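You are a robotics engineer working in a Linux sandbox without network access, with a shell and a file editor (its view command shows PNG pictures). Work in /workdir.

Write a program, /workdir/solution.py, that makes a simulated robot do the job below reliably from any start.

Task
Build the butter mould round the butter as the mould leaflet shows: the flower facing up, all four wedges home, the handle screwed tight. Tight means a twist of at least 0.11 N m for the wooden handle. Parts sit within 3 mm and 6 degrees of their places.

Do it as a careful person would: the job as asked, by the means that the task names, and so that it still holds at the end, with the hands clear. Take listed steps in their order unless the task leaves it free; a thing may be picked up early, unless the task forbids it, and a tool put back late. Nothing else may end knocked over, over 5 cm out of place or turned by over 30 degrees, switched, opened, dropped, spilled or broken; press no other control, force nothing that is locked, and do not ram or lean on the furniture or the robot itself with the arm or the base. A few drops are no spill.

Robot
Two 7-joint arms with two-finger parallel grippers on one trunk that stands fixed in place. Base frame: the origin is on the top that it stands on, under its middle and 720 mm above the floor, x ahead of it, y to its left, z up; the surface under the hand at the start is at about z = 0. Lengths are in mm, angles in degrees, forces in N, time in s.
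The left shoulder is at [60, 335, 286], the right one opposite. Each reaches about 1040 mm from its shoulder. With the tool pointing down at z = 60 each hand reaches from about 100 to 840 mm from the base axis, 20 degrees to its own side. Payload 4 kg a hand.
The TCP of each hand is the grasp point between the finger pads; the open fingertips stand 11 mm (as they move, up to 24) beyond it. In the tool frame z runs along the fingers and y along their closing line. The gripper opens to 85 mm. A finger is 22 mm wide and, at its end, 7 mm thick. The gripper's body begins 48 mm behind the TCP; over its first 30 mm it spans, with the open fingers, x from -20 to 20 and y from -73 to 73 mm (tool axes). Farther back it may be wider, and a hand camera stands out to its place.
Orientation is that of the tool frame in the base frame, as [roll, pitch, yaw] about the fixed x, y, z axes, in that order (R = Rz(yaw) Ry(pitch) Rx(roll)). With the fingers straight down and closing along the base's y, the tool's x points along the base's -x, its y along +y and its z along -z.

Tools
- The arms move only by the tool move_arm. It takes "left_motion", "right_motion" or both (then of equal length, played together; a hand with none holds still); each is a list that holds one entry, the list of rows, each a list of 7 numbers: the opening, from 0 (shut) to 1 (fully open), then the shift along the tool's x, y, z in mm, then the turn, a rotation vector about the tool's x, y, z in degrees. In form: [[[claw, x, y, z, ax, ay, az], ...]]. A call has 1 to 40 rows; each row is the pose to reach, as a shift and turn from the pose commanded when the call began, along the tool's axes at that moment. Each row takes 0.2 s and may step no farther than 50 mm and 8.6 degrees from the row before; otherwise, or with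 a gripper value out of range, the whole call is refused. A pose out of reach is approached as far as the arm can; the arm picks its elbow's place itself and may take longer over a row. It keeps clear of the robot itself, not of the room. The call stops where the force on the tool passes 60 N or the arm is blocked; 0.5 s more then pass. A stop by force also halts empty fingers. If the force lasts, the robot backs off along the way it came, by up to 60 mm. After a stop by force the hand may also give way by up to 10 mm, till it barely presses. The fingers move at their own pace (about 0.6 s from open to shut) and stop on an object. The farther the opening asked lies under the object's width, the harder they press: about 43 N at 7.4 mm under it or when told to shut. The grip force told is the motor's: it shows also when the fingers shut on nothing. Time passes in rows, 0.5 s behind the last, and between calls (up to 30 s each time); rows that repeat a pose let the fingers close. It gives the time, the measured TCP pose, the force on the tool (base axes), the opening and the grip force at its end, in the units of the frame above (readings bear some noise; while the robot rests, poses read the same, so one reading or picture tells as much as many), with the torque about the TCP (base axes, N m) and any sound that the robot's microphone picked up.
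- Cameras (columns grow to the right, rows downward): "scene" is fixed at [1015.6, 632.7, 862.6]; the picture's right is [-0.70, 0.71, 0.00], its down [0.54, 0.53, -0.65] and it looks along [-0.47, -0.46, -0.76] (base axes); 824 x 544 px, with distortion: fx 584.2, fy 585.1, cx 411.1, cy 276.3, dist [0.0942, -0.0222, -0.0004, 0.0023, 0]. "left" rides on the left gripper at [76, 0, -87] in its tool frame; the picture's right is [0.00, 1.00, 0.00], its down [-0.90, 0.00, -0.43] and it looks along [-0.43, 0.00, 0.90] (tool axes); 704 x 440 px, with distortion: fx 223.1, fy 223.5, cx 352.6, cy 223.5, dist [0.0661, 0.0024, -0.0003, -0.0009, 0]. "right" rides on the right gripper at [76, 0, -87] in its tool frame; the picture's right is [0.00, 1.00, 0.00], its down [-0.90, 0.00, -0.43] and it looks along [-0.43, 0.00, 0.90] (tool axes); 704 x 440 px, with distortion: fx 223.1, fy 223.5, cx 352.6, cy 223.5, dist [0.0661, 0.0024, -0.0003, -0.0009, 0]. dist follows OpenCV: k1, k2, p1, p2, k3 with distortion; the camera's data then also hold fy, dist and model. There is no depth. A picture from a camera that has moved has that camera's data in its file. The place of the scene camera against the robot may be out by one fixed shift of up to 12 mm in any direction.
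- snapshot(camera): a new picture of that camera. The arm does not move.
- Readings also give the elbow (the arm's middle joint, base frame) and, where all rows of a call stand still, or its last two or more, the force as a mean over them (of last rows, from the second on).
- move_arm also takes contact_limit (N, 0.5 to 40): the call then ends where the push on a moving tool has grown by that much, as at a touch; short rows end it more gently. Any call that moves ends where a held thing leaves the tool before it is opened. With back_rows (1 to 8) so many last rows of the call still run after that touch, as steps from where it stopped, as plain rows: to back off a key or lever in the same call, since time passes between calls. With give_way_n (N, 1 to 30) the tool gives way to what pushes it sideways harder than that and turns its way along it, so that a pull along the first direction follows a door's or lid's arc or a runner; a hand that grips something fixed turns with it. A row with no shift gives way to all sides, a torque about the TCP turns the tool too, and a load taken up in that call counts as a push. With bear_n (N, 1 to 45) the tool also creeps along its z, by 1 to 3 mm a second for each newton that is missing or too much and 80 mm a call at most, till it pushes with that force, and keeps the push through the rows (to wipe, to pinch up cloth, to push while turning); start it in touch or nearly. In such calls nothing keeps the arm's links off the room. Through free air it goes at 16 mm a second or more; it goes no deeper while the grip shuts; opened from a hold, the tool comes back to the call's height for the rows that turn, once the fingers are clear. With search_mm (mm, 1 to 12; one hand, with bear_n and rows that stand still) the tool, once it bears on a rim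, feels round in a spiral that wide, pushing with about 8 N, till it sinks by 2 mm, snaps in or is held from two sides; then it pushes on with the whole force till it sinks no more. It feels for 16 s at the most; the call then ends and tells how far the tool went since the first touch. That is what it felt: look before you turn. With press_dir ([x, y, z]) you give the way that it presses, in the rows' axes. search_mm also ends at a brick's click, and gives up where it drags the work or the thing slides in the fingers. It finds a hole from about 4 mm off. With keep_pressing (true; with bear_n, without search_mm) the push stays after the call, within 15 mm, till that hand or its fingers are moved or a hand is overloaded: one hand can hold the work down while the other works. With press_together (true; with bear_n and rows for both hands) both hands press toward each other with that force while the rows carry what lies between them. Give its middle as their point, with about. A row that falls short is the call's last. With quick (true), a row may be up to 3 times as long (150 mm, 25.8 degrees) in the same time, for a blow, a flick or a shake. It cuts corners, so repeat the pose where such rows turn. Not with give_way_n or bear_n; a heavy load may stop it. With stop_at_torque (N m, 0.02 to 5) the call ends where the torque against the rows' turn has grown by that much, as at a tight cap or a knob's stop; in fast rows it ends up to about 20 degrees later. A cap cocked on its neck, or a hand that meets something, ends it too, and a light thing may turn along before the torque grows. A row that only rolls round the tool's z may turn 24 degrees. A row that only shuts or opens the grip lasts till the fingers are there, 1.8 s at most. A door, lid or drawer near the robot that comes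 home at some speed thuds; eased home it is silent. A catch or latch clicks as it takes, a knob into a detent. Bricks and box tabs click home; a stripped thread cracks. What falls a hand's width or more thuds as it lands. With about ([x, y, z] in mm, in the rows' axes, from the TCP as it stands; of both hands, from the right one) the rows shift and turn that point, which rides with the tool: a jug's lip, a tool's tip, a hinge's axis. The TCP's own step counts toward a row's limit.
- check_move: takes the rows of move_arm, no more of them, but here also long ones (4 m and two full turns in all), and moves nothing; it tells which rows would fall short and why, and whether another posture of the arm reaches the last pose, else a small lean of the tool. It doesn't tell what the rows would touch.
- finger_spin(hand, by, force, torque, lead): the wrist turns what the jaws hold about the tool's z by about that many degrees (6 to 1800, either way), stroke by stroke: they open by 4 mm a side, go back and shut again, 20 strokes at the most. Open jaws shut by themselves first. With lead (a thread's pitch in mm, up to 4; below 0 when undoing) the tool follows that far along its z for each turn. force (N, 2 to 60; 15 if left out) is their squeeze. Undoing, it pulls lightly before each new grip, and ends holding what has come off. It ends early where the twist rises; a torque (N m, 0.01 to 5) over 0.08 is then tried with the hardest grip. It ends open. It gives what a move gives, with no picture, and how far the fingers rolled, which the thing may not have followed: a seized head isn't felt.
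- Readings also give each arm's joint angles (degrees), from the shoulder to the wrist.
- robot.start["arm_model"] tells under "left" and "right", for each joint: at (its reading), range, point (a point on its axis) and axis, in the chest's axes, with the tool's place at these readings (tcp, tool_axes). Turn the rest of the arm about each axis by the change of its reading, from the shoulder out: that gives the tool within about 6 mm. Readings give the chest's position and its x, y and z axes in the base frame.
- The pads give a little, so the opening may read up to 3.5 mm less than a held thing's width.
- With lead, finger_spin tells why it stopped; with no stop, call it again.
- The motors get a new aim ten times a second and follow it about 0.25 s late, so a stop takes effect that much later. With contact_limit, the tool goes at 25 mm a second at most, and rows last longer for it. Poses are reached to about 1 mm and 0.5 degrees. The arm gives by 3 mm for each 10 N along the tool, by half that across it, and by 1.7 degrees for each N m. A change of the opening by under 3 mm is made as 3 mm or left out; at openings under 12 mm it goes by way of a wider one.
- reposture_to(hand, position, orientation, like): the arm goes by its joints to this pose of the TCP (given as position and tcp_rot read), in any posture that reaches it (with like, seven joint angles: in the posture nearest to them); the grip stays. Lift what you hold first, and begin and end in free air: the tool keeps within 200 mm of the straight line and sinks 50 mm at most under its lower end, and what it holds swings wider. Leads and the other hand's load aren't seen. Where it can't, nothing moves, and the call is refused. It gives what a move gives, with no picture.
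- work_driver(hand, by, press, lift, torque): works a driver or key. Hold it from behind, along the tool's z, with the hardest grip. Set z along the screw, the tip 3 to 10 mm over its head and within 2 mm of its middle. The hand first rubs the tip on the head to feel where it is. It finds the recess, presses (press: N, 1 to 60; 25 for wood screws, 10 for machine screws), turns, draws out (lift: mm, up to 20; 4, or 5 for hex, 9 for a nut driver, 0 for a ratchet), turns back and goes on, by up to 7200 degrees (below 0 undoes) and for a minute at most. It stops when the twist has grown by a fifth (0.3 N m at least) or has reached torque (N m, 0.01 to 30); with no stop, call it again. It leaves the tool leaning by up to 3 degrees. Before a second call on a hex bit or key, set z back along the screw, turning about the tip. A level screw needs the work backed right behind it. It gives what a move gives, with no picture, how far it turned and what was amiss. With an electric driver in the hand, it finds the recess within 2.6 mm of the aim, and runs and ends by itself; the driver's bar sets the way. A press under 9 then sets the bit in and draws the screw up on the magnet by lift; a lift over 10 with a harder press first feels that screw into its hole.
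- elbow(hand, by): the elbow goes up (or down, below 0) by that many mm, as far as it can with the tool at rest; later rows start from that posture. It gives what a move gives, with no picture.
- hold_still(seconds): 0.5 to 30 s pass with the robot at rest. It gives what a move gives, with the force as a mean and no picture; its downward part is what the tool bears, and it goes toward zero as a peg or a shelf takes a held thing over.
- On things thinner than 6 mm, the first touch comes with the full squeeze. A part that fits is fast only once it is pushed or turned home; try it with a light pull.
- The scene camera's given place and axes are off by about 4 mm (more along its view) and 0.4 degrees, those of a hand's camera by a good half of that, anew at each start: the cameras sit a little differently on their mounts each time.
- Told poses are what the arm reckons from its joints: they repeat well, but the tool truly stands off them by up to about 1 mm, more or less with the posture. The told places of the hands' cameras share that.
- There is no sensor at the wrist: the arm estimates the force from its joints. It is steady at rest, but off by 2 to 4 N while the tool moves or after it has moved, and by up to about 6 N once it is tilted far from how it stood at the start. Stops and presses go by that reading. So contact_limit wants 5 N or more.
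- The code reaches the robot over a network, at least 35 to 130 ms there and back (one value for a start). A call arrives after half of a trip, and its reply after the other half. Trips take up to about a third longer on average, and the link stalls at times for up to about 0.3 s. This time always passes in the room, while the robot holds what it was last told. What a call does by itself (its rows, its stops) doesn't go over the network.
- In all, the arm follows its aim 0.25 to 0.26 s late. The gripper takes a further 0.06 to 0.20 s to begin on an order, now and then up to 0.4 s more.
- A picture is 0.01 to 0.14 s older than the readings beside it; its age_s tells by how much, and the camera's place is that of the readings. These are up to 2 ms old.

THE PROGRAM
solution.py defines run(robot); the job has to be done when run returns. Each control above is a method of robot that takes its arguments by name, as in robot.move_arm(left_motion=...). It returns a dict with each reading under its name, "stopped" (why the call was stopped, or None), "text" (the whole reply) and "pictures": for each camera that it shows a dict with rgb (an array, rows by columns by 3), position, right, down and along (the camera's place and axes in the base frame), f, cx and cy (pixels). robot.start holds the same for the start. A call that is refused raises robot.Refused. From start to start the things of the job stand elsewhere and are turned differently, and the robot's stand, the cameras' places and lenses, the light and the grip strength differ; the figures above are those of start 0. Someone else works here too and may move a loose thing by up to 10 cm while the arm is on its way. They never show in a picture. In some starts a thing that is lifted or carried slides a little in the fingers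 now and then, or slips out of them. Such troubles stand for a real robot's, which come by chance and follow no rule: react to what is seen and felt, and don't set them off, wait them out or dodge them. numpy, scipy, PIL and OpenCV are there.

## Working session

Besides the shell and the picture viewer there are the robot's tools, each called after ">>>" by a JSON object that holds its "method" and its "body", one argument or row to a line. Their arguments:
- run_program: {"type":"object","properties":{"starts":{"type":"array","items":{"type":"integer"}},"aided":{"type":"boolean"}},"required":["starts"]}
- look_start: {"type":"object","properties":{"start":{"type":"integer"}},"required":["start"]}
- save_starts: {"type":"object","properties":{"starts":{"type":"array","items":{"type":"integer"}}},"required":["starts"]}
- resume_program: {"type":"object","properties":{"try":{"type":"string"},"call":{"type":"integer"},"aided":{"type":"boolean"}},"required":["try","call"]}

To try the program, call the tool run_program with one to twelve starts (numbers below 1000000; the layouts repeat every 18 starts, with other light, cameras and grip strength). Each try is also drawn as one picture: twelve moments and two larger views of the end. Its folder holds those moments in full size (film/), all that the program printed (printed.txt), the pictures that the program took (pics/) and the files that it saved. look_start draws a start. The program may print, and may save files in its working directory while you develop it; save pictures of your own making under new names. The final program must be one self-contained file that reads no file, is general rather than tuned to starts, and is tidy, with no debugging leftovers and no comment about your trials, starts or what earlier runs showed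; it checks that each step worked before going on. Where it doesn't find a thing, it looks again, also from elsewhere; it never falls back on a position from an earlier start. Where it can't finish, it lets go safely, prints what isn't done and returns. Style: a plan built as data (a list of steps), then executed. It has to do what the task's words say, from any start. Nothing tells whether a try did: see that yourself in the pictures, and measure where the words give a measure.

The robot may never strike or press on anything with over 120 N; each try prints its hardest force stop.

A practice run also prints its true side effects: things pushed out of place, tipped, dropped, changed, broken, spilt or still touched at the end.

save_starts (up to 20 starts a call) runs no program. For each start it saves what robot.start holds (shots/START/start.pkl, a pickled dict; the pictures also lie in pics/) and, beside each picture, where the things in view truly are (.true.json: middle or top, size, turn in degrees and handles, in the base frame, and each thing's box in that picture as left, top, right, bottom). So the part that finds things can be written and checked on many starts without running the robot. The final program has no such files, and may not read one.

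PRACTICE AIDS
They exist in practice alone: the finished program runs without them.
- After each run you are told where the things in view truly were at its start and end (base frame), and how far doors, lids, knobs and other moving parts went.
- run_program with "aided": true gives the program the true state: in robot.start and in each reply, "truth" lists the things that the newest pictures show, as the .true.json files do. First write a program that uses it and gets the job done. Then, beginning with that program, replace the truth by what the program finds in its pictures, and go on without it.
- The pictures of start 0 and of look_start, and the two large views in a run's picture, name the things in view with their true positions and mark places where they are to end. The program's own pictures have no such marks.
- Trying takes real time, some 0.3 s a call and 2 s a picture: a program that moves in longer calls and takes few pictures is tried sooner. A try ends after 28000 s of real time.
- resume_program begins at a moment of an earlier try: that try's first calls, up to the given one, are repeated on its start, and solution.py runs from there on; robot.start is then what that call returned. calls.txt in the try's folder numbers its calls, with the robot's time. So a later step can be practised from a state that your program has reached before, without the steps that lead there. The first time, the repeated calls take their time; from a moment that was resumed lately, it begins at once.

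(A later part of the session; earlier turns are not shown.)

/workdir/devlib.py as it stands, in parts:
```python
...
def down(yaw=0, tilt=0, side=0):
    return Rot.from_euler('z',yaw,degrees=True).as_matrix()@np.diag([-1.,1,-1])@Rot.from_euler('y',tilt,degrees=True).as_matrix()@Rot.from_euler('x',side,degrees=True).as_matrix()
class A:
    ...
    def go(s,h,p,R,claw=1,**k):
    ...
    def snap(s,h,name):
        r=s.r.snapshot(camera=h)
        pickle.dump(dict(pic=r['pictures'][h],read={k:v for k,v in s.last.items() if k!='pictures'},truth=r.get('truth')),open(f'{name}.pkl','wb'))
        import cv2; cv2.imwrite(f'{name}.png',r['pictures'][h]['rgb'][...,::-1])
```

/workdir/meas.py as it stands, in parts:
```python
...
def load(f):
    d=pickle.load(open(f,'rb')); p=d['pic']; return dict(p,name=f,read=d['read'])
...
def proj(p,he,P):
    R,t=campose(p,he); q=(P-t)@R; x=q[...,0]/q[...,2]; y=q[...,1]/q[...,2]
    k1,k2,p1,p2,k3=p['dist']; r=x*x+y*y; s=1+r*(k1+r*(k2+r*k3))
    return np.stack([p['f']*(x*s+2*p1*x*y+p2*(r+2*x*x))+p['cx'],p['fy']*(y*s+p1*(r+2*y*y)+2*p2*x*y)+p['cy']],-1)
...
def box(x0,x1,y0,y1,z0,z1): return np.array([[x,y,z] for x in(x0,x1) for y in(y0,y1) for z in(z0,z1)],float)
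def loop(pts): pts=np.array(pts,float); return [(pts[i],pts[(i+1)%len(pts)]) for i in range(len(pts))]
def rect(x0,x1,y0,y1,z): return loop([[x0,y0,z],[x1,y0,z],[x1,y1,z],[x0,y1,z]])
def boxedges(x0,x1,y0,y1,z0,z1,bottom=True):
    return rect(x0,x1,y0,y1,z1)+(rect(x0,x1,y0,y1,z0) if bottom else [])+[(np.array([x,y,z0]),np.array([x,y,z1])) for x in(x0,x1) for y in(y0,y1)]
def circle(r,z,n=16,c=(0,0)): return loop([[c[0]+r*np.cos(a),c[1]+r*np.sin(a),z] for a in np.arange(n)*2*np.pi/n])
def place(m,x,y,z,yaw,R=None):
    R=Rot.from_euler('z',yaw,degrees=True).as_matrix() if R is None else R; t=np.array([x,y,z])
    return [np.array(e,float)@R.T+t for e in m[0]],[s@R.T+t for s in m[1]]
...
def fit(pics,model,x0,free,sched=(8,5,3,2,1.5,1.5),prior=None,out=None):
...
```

View /workdir/v/a.png

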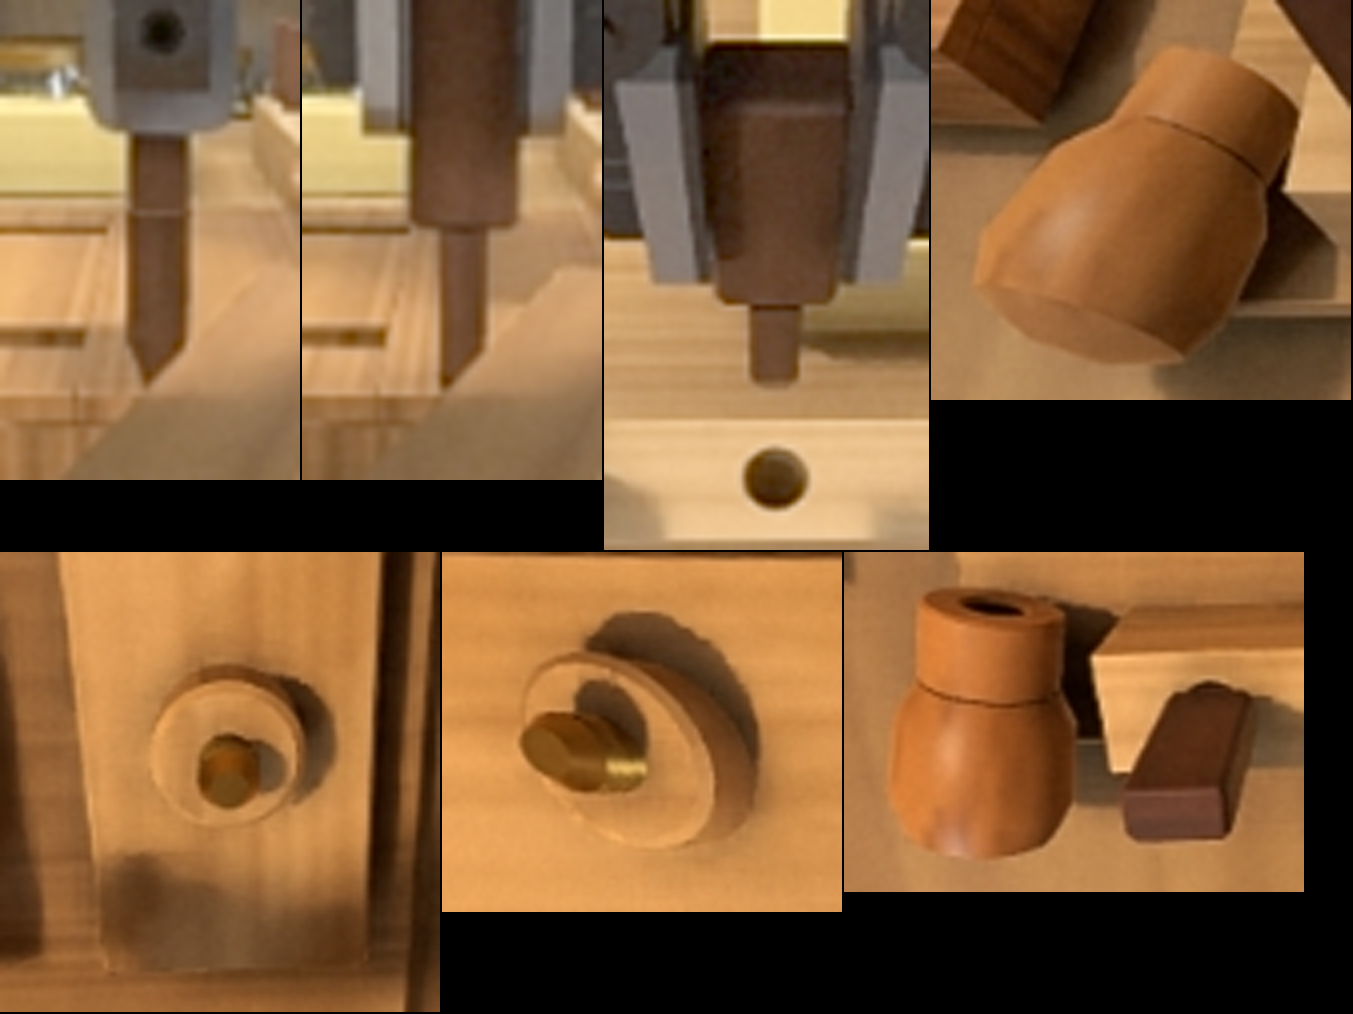

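```bash
cd /workdir; cat > m3.py <<'EOF'
from meas import *
R='runs/003_start0/'
pics=[load(R+n+'.pkl') for n in 'w1 w2 w3 w7 w0 w4'.split()]
def base(x):
    e=boxedges(-90,90,-100,100,0,30,False)
    for s in(-1,1): e+=rect(-28.8,28.8,s*60-8.8,s*60+8.8,30)
    return e,[box(-90,90,-100,100,0,30)]
def end(x):
    b=x['b']/2;T=x['eT']/2; e=boxedges(-b,b,-T,T,0,x['eh'],False); S=[box(-b,b,-T,T,0,x['eh'])]
    t=x['tt']/2;z0,z1=x['z0'],x['z1'];L=x['L']/2;c=x['c'];cy=x['cy'];cz=x['cz']
    for s in(-1,1):
        for y in(-t,t):
            for z in(z0,z1): e.append(([s*b,y,z],[s*(L-c),y,z]))
        e+=loop([[s*L,-t+cy,z0+cz],[s*L,t-cy,z0+cz],[s*L,t-cy,z1-cz],[s*L,-t+cy,z1-cz]])
        e+=loop([[s*(L-c),-t,z0],[s*(L-c),t,z0],[s*(L-c),t,z1],[s*(L-c),-t,z1]])
        e+=rect(s*x['m0'],s*x['m1'],-x['mw']/2,x['mw']/2,z1)
        S.append(np.vstack([box(s*b,s*(L-c),-t,t,z0,z1),box(s*b,s*L,-t+cy,t-cy,z0+cz,z1-cz)]))
    return e,S
def side(x):
    T=x['sT']/2;L=x['sL']/2
    e=boxedges(-L,L,-T,T,0,x['sh'],False)
    for s in(-1,1):
        for y in(-T,T): a=s*x['wy']; w=x['ww']/2; e+=loop([[a-w,y,x['w0']],[a+w,y,x['w0']],[a+w,y,x['w1']],[a-w,y,x['w1']]])
    return e,[box(-L,L,-T,T,0,x['sh'])]
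def model(x):
    E,S=place(base(x),x['bx'],x['by'],0,x['byaw'])
    for i,m in enumerate([end,end,side,side]):
        e,s=place(m(x),x[f'x{i}'],x[f'y{i}'],10,x[f'a{i}']); E+=e;S+=s
    return E,S
x=dict(bx=500,by=200,byaw=0,x0=425,y0=-43,a0=74,x1=483,y1=-60,a1=74,x2=541,y2=-76,a2=74,x3=598,y3=-92,a3=74,**{'he%d'%i:0 for i in range(6)})
d=dict(b=56,eT=16,eh=71,tt=16,z0=25,z1=47,L=134,c=5,cy=2,cz=2,m0=43,m1=55,mw=9,sT=16,sL=176,sh=65,wy=60,ww=18,w0=18,w1=42)
x=fit(pics,model,{**x,**d},list(x),sched=(6,4,3))
x=fit(pics,model,x,list(x),sched=(4,3,2,2,1.5,1.5),out='v/a.png')
EOF
python3 m3.py
```

```text
n 3313 med 0.283
bx=499.25(0.14), by=199.52(0.16), byaw=-0.21(0.03), x0=423.78(0.11), y0=-43.71(0.19), a0=73.80(0.05), x1=481.32(0.11), y1=-60.30(0.18), a1=73.92(0.05), x2=538.99(0.10), y2=-76.89(0.18), a2=73.82(0.03), x3=596.42(0.10), y3=-93.45(0.17), a3=73.69(0.05), he0=0.13(0.17), he1=0.74(0.14), he2=-5.51(0.08), he3=-0.01(0.01), he4=-0.05(0.01), he5=-0.06(0.02)
n 3384 med 0.167
bx=499.13(0.15), by=199.61(0.17), byaw=-0.10(0.03), x0=424.04(0.13), y0=-43.64(0.20), a0=73.98(0.04), x1=481.66(0.13), y1=-60.30(0.20), a1=74.00(0.04), x2=539.28(0.13), y2=-76.76(0.20), a2=73.94(0.03), x3=596.84(0.12), y3=-93.26(0.20), a3=73.87(0.05), he0=0.28(0.19), he1=1.08(0.18), he2=-5.58(0.09), he3=-0.03(0.02), he4=-0.05(0.01), he5=-0.19(0.03), b=56.23(0.08), eT=16.18(0.04), eh=71.39(0.09), tt=16.00(0.04), z0=26.99(0.11), z1=50.70(0.09), L=133.73(0.52), c=1.09(0.27), cy=1.84(0.54), cz=2.05(0.66), m0=44.25(0.07), m1=55.75(0.07), mw=7.92(0.09), sT=15.87(0.04), sL=175.42(0.10), sh=65.17(0.10), wy=59.98(0.06), ww=18.28(0.11), w0=18.99(0.18), w1=46.12(0.13)
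```

View /workdir/v/a.png

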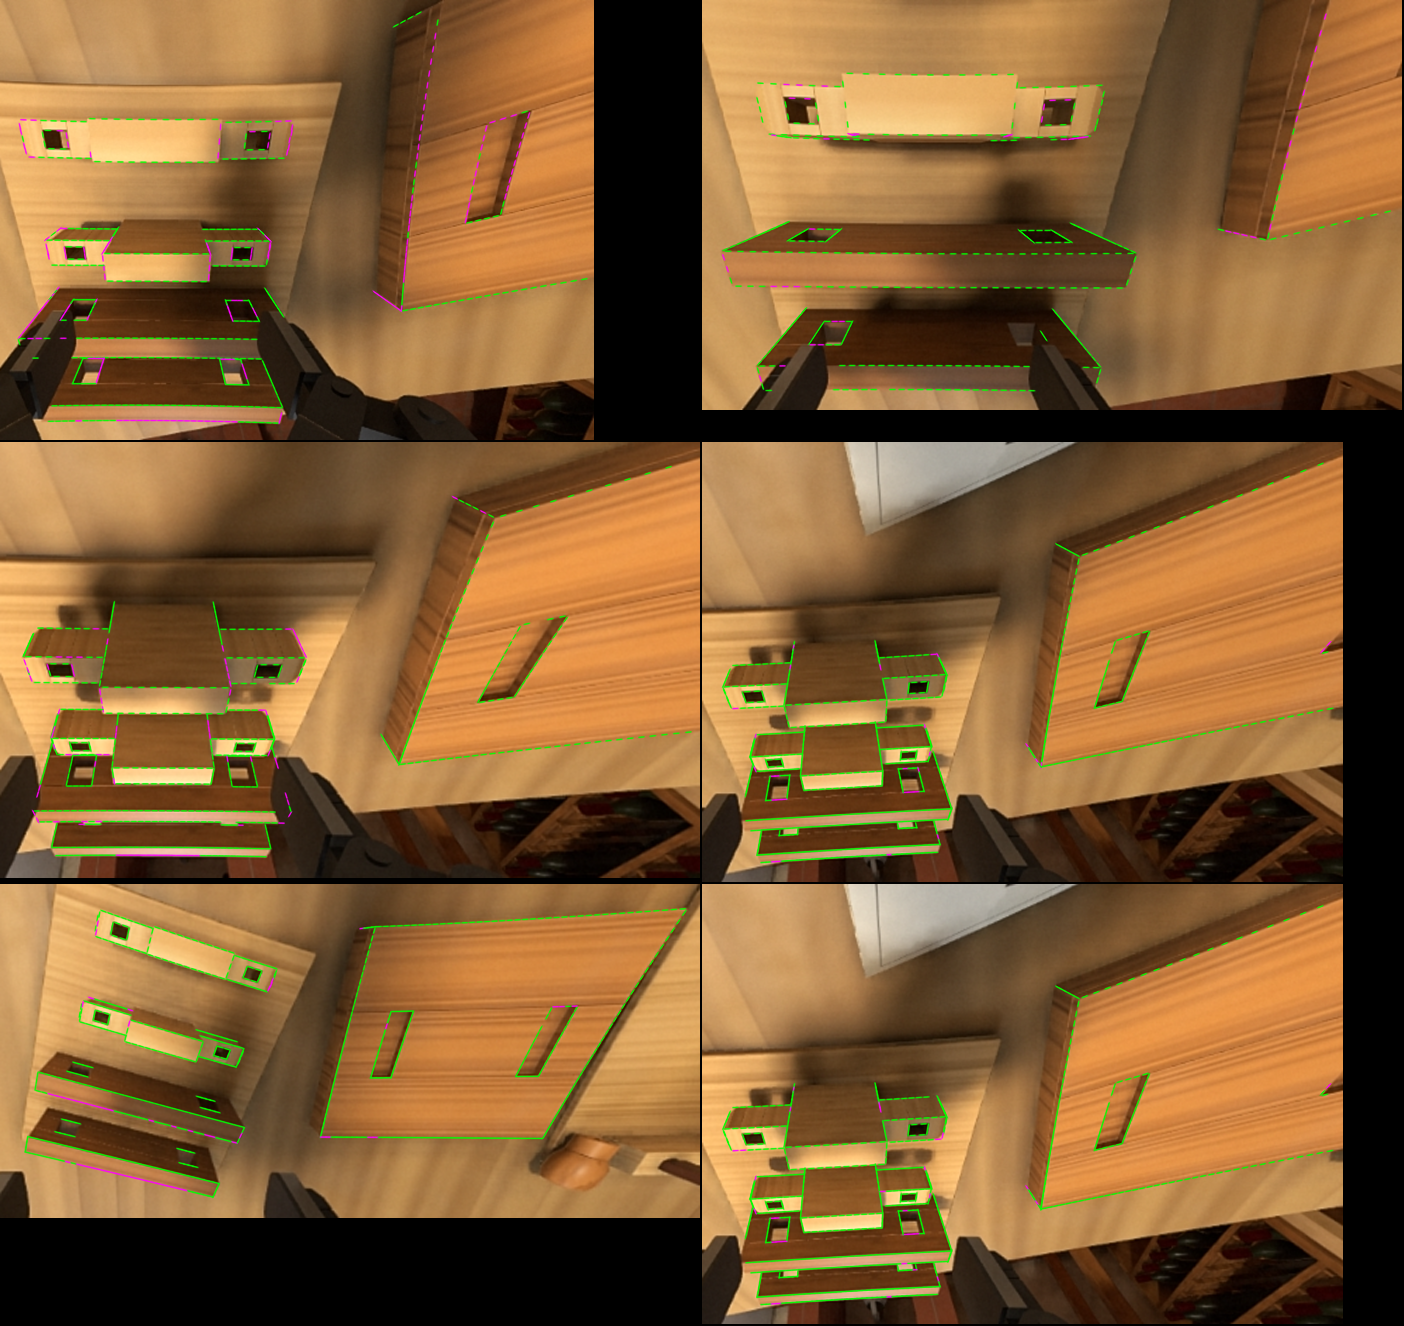

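```bash
cd /workdir; cat > m4.py <<'EOF'
from meas import *
R='runs/003_start0/';Q='runs/004_start0/'
pics=[load(R+n+'.pkl') for n in 'k1 k2 k3 k0'.split()]+[load(Q+'p2.pkl'),load(Q+'p0.pkl'),load(R+'k4.pkl')]
HE=dict(zip(['he%d'%k for k in range(6)],[.98,1.4,-2.39,-.03,.17,.24]))
def cyl(r,z0,z1): return np.array([[r*np.cos(a),r*np.sin(a),z] for a in np.arange(16)*np.pi/8 for z in(z0,z1)])
def lid(x):
    return boxedges(-51,51,-27,27,0,x['lh'],False)+circle(x['br'],x['bh'])+circle(x['br'],x['lh'])+circle(x['sr'],43,8)+circle(5,x['bh'],8),[box(-51,51,-27,27,0,x['lh']),cyl(x['br'],1,x['bh']),cyl(5,1,41)]
def butter(x): return rect(-x['ul'],x['ul'],-x['uw'],x['uw'],x['uh']),[box(-49,49,-25,25,0,36)]
def board(x):
    e=rect(-125,125,-125,125,10)+boxedges(x['r0'],x['r1'],-x['rl'],x['rl'],10,42,False); S=[box(x['r0'],x['r1'],-x['rl'],x['rl'],10,42),box(-125,125,-125,125,0,10)]
    for y in(-69,-23,23,69):
        e+=boxedges(x['wx']-5,x['wx']+5,y-8,y+8,42,x['wt'],False);S.append(box(x['wx']-5,x['wx']+5,y-8,y+8,42,x['wt']))
    return e,S
def model(x):
    E,S=[],[]
    for i,(m,z) in enumerate([(lid,10),(butter,10),(board,0)]):
        e,s=place(m(x),x[f'x{i}'],x[f'y{i}'],z,x[f'a{i}']); E+=e;S+=s
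    return E,S
x=dict(x0=506,y0=544,a0=2,x1=509,y1=459,a1=2,x2=501,y2=459,a2=2)
d=dict(lh=14,br=14,bh=26,sr=3.5,ul=50,uw=26,uh=38,r0=94,r1=116,rl=90,wx=105,wt=82)
x=fit(pics,model,{**x,**d,**HE},list(x)+list(d),sched=(6,4,3,3,2,2,1.5,1.5),out='v/a.png')
EOF
python3 m4.py
cat > m5.py <<'EOF'
from meas import *
import json
# plate pattern, rectified
he=np.array([.98,1.4,-2.39,-.03,.17,.24])
f='runs/002_start0/pics/011_left'; p=json.load(open(f+'.json')); p['rgb']=cv2.imread(f+'.png')[...,::-1].copy(); p['name']=f
def model(x):
    R=Rot.from_euler('xyz',[x['r'],x['p'],x['a']],degrees=True).as_matrix()
    return place((boxedges(-51,51,-27,27,-8,8,False),[box(-51,51,-27,27,-8,8)]),x['x'],x['y'],x['z'],0,R)
pics=[p]
for n in ('000','003','009'):
    f=f'runs/002_start0/pics/{n}_left'; q=json.load(open(f+'.json')); q['rgb']=cv2.imread(f+'.png')[...,::-1].copy(); pics.append(q)
x=dict(x=365,y=507,z=16,r=13,p=0,a=-97)
x=fit(pics,model,{**x,**{'he%d'%i:he[i] for i in range(6)}},list(x),sched=(10,6,4,3,2,2,1.5))
R=Rot.from_euler('xyz',[x['r'],x['p'],x['a']],degrees=True).as_matrix()
g=np.stack(np.meshgrid(np.arange(-560,560)/10,np.arange(-320,320)/10,[8.],indexing='xy'),-1)[:,:,0]@R.T+[x['x'],x['y'],x['z']]
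u=proj(p,he,g).astype(np.float32); im=cv2.remap(p['rgb'][...,::-1],u[...,0],u[...,1],cv2.INTER_CUBIC)
for i in range(-50,51,10): cv2.line(im,(560+i*10,0),(560+i*10,640),(255,0,0),1)
for i in range(-30,31,10): cv2.line(im,(0,320+i*10),(1120,320+i*10),(255,0,0),1)
cv2.imwrite('v/b.png',im)
EOF
python3 m5.py
```

```text
n 2543 med 0.488
x0=505.67(0.04), y0=545.60(0.04), a0=2.13(0.09), x1=508.45(0.06), y1=459.81(0.03), a1=1.94(0.06), x2=501.09(0.04), y2=459.70(0.04), a2=1.99(0.02), lh=14.30(0.07), br=13.16(0.06), bh=28.16(0.14), sr=3.22(0.07), ul=48.97(0.05), uw=24.95(0.03), uh=35.86(0.05), r0=92.81(0.06), r1=117.57(0.06), rl=89.89(0.05), wx=104.96(0.05), wt=80.66(0.05)
n 269 med 0.3
x=364.16(0.06), y=507.73(0.10), z=15.58(0.12), r=18.20(0.12), p=0.96(0.14), a=-97.13(0.08)
```

View /workdir/v/a.png

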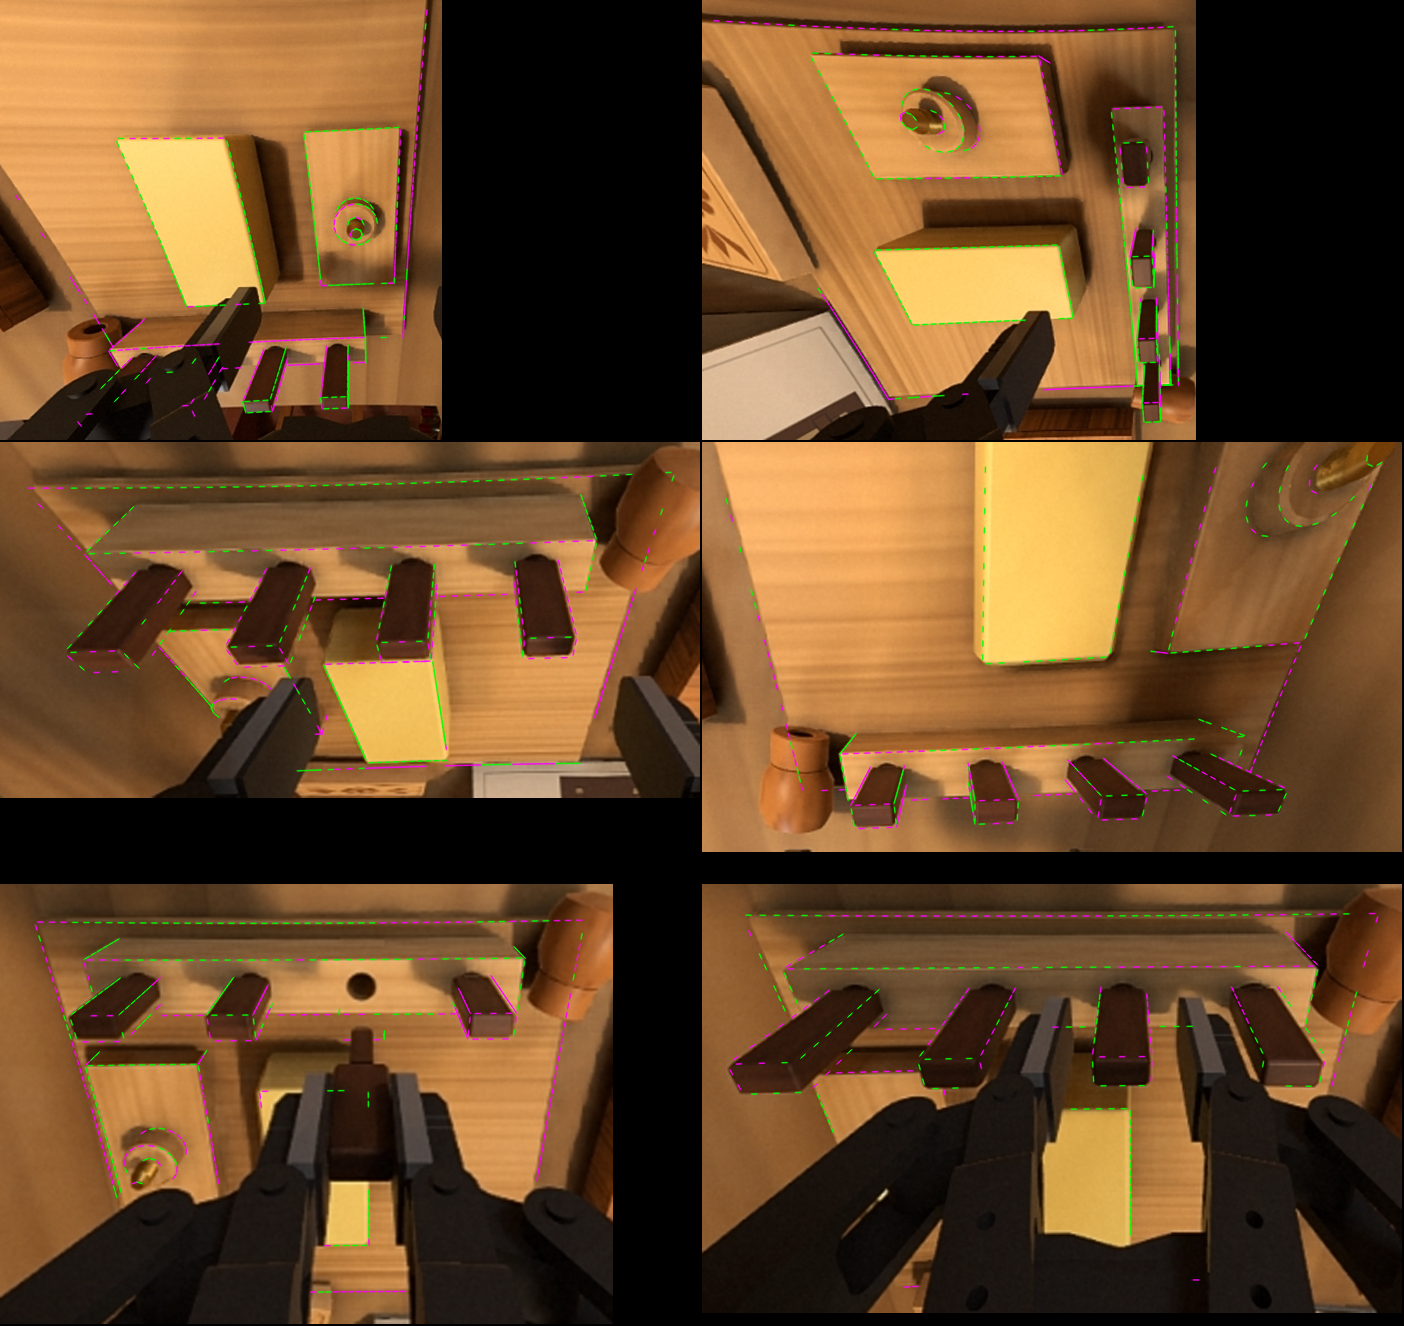

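View /workdir/v/b.png

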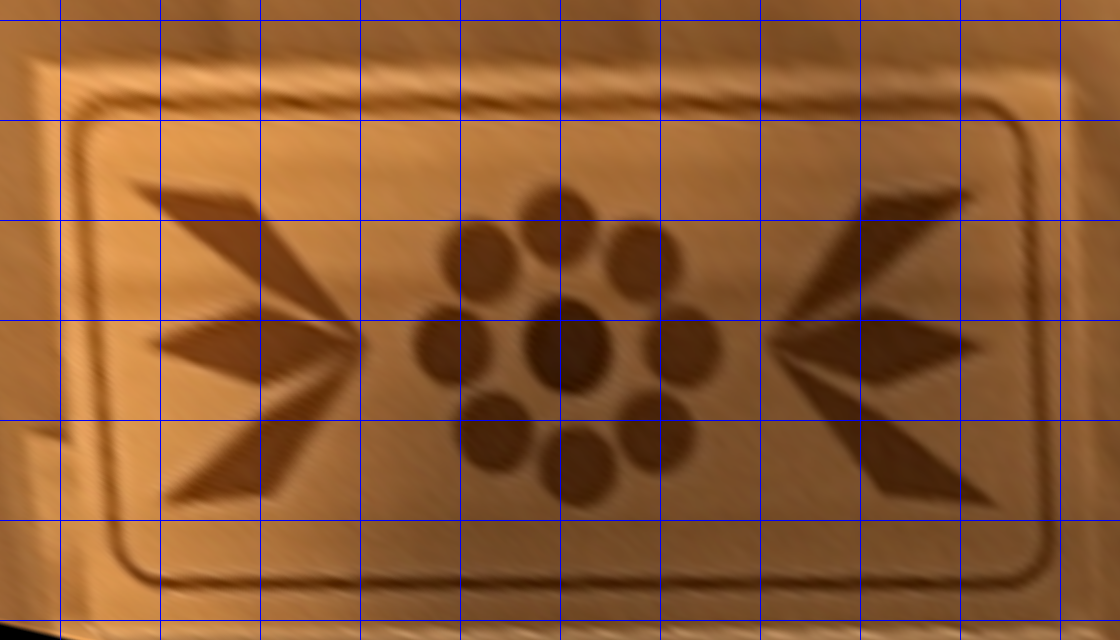

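```bash
cd /workdir; cat > solution.py <<'EOF'
import sys; sys.path.insert(0,'/workdir')
from devlib import *
def run(robot):
    a=A(robot)
    pickle.dump(robot.start['truth'],open('truth.pkl','wb'))
    a.go('right',[450,-400,300],down(0))
    p=np.array(robot.start['left_position'])
    a.go('left',[480,500,260],down(-90))
    V=[(480,580,230,-90),(500,380,230,-90),(510,170,230,-90),(510,-30,220,-90),(510,-60,200,-180),(560,200,220,-180),(580,480,220,-180),(400,560,230,-180),
       (500,200,130,-180),(500,200,130,-270),(500,200,130,-90)]
    for i,(x,y,z,yaw) in enumerate(V):
        if i==8: a.go('left',[500,400,230],down(-180))
        if i==10: a.go('left',[x,y,z],down(-180))
        a.go('left',[x,y,z],down(yaw)); a.last=robot.hold_still(seconds=0.5); a.snap('left',f's{i}')
EOF
```

```text
(no output)
```

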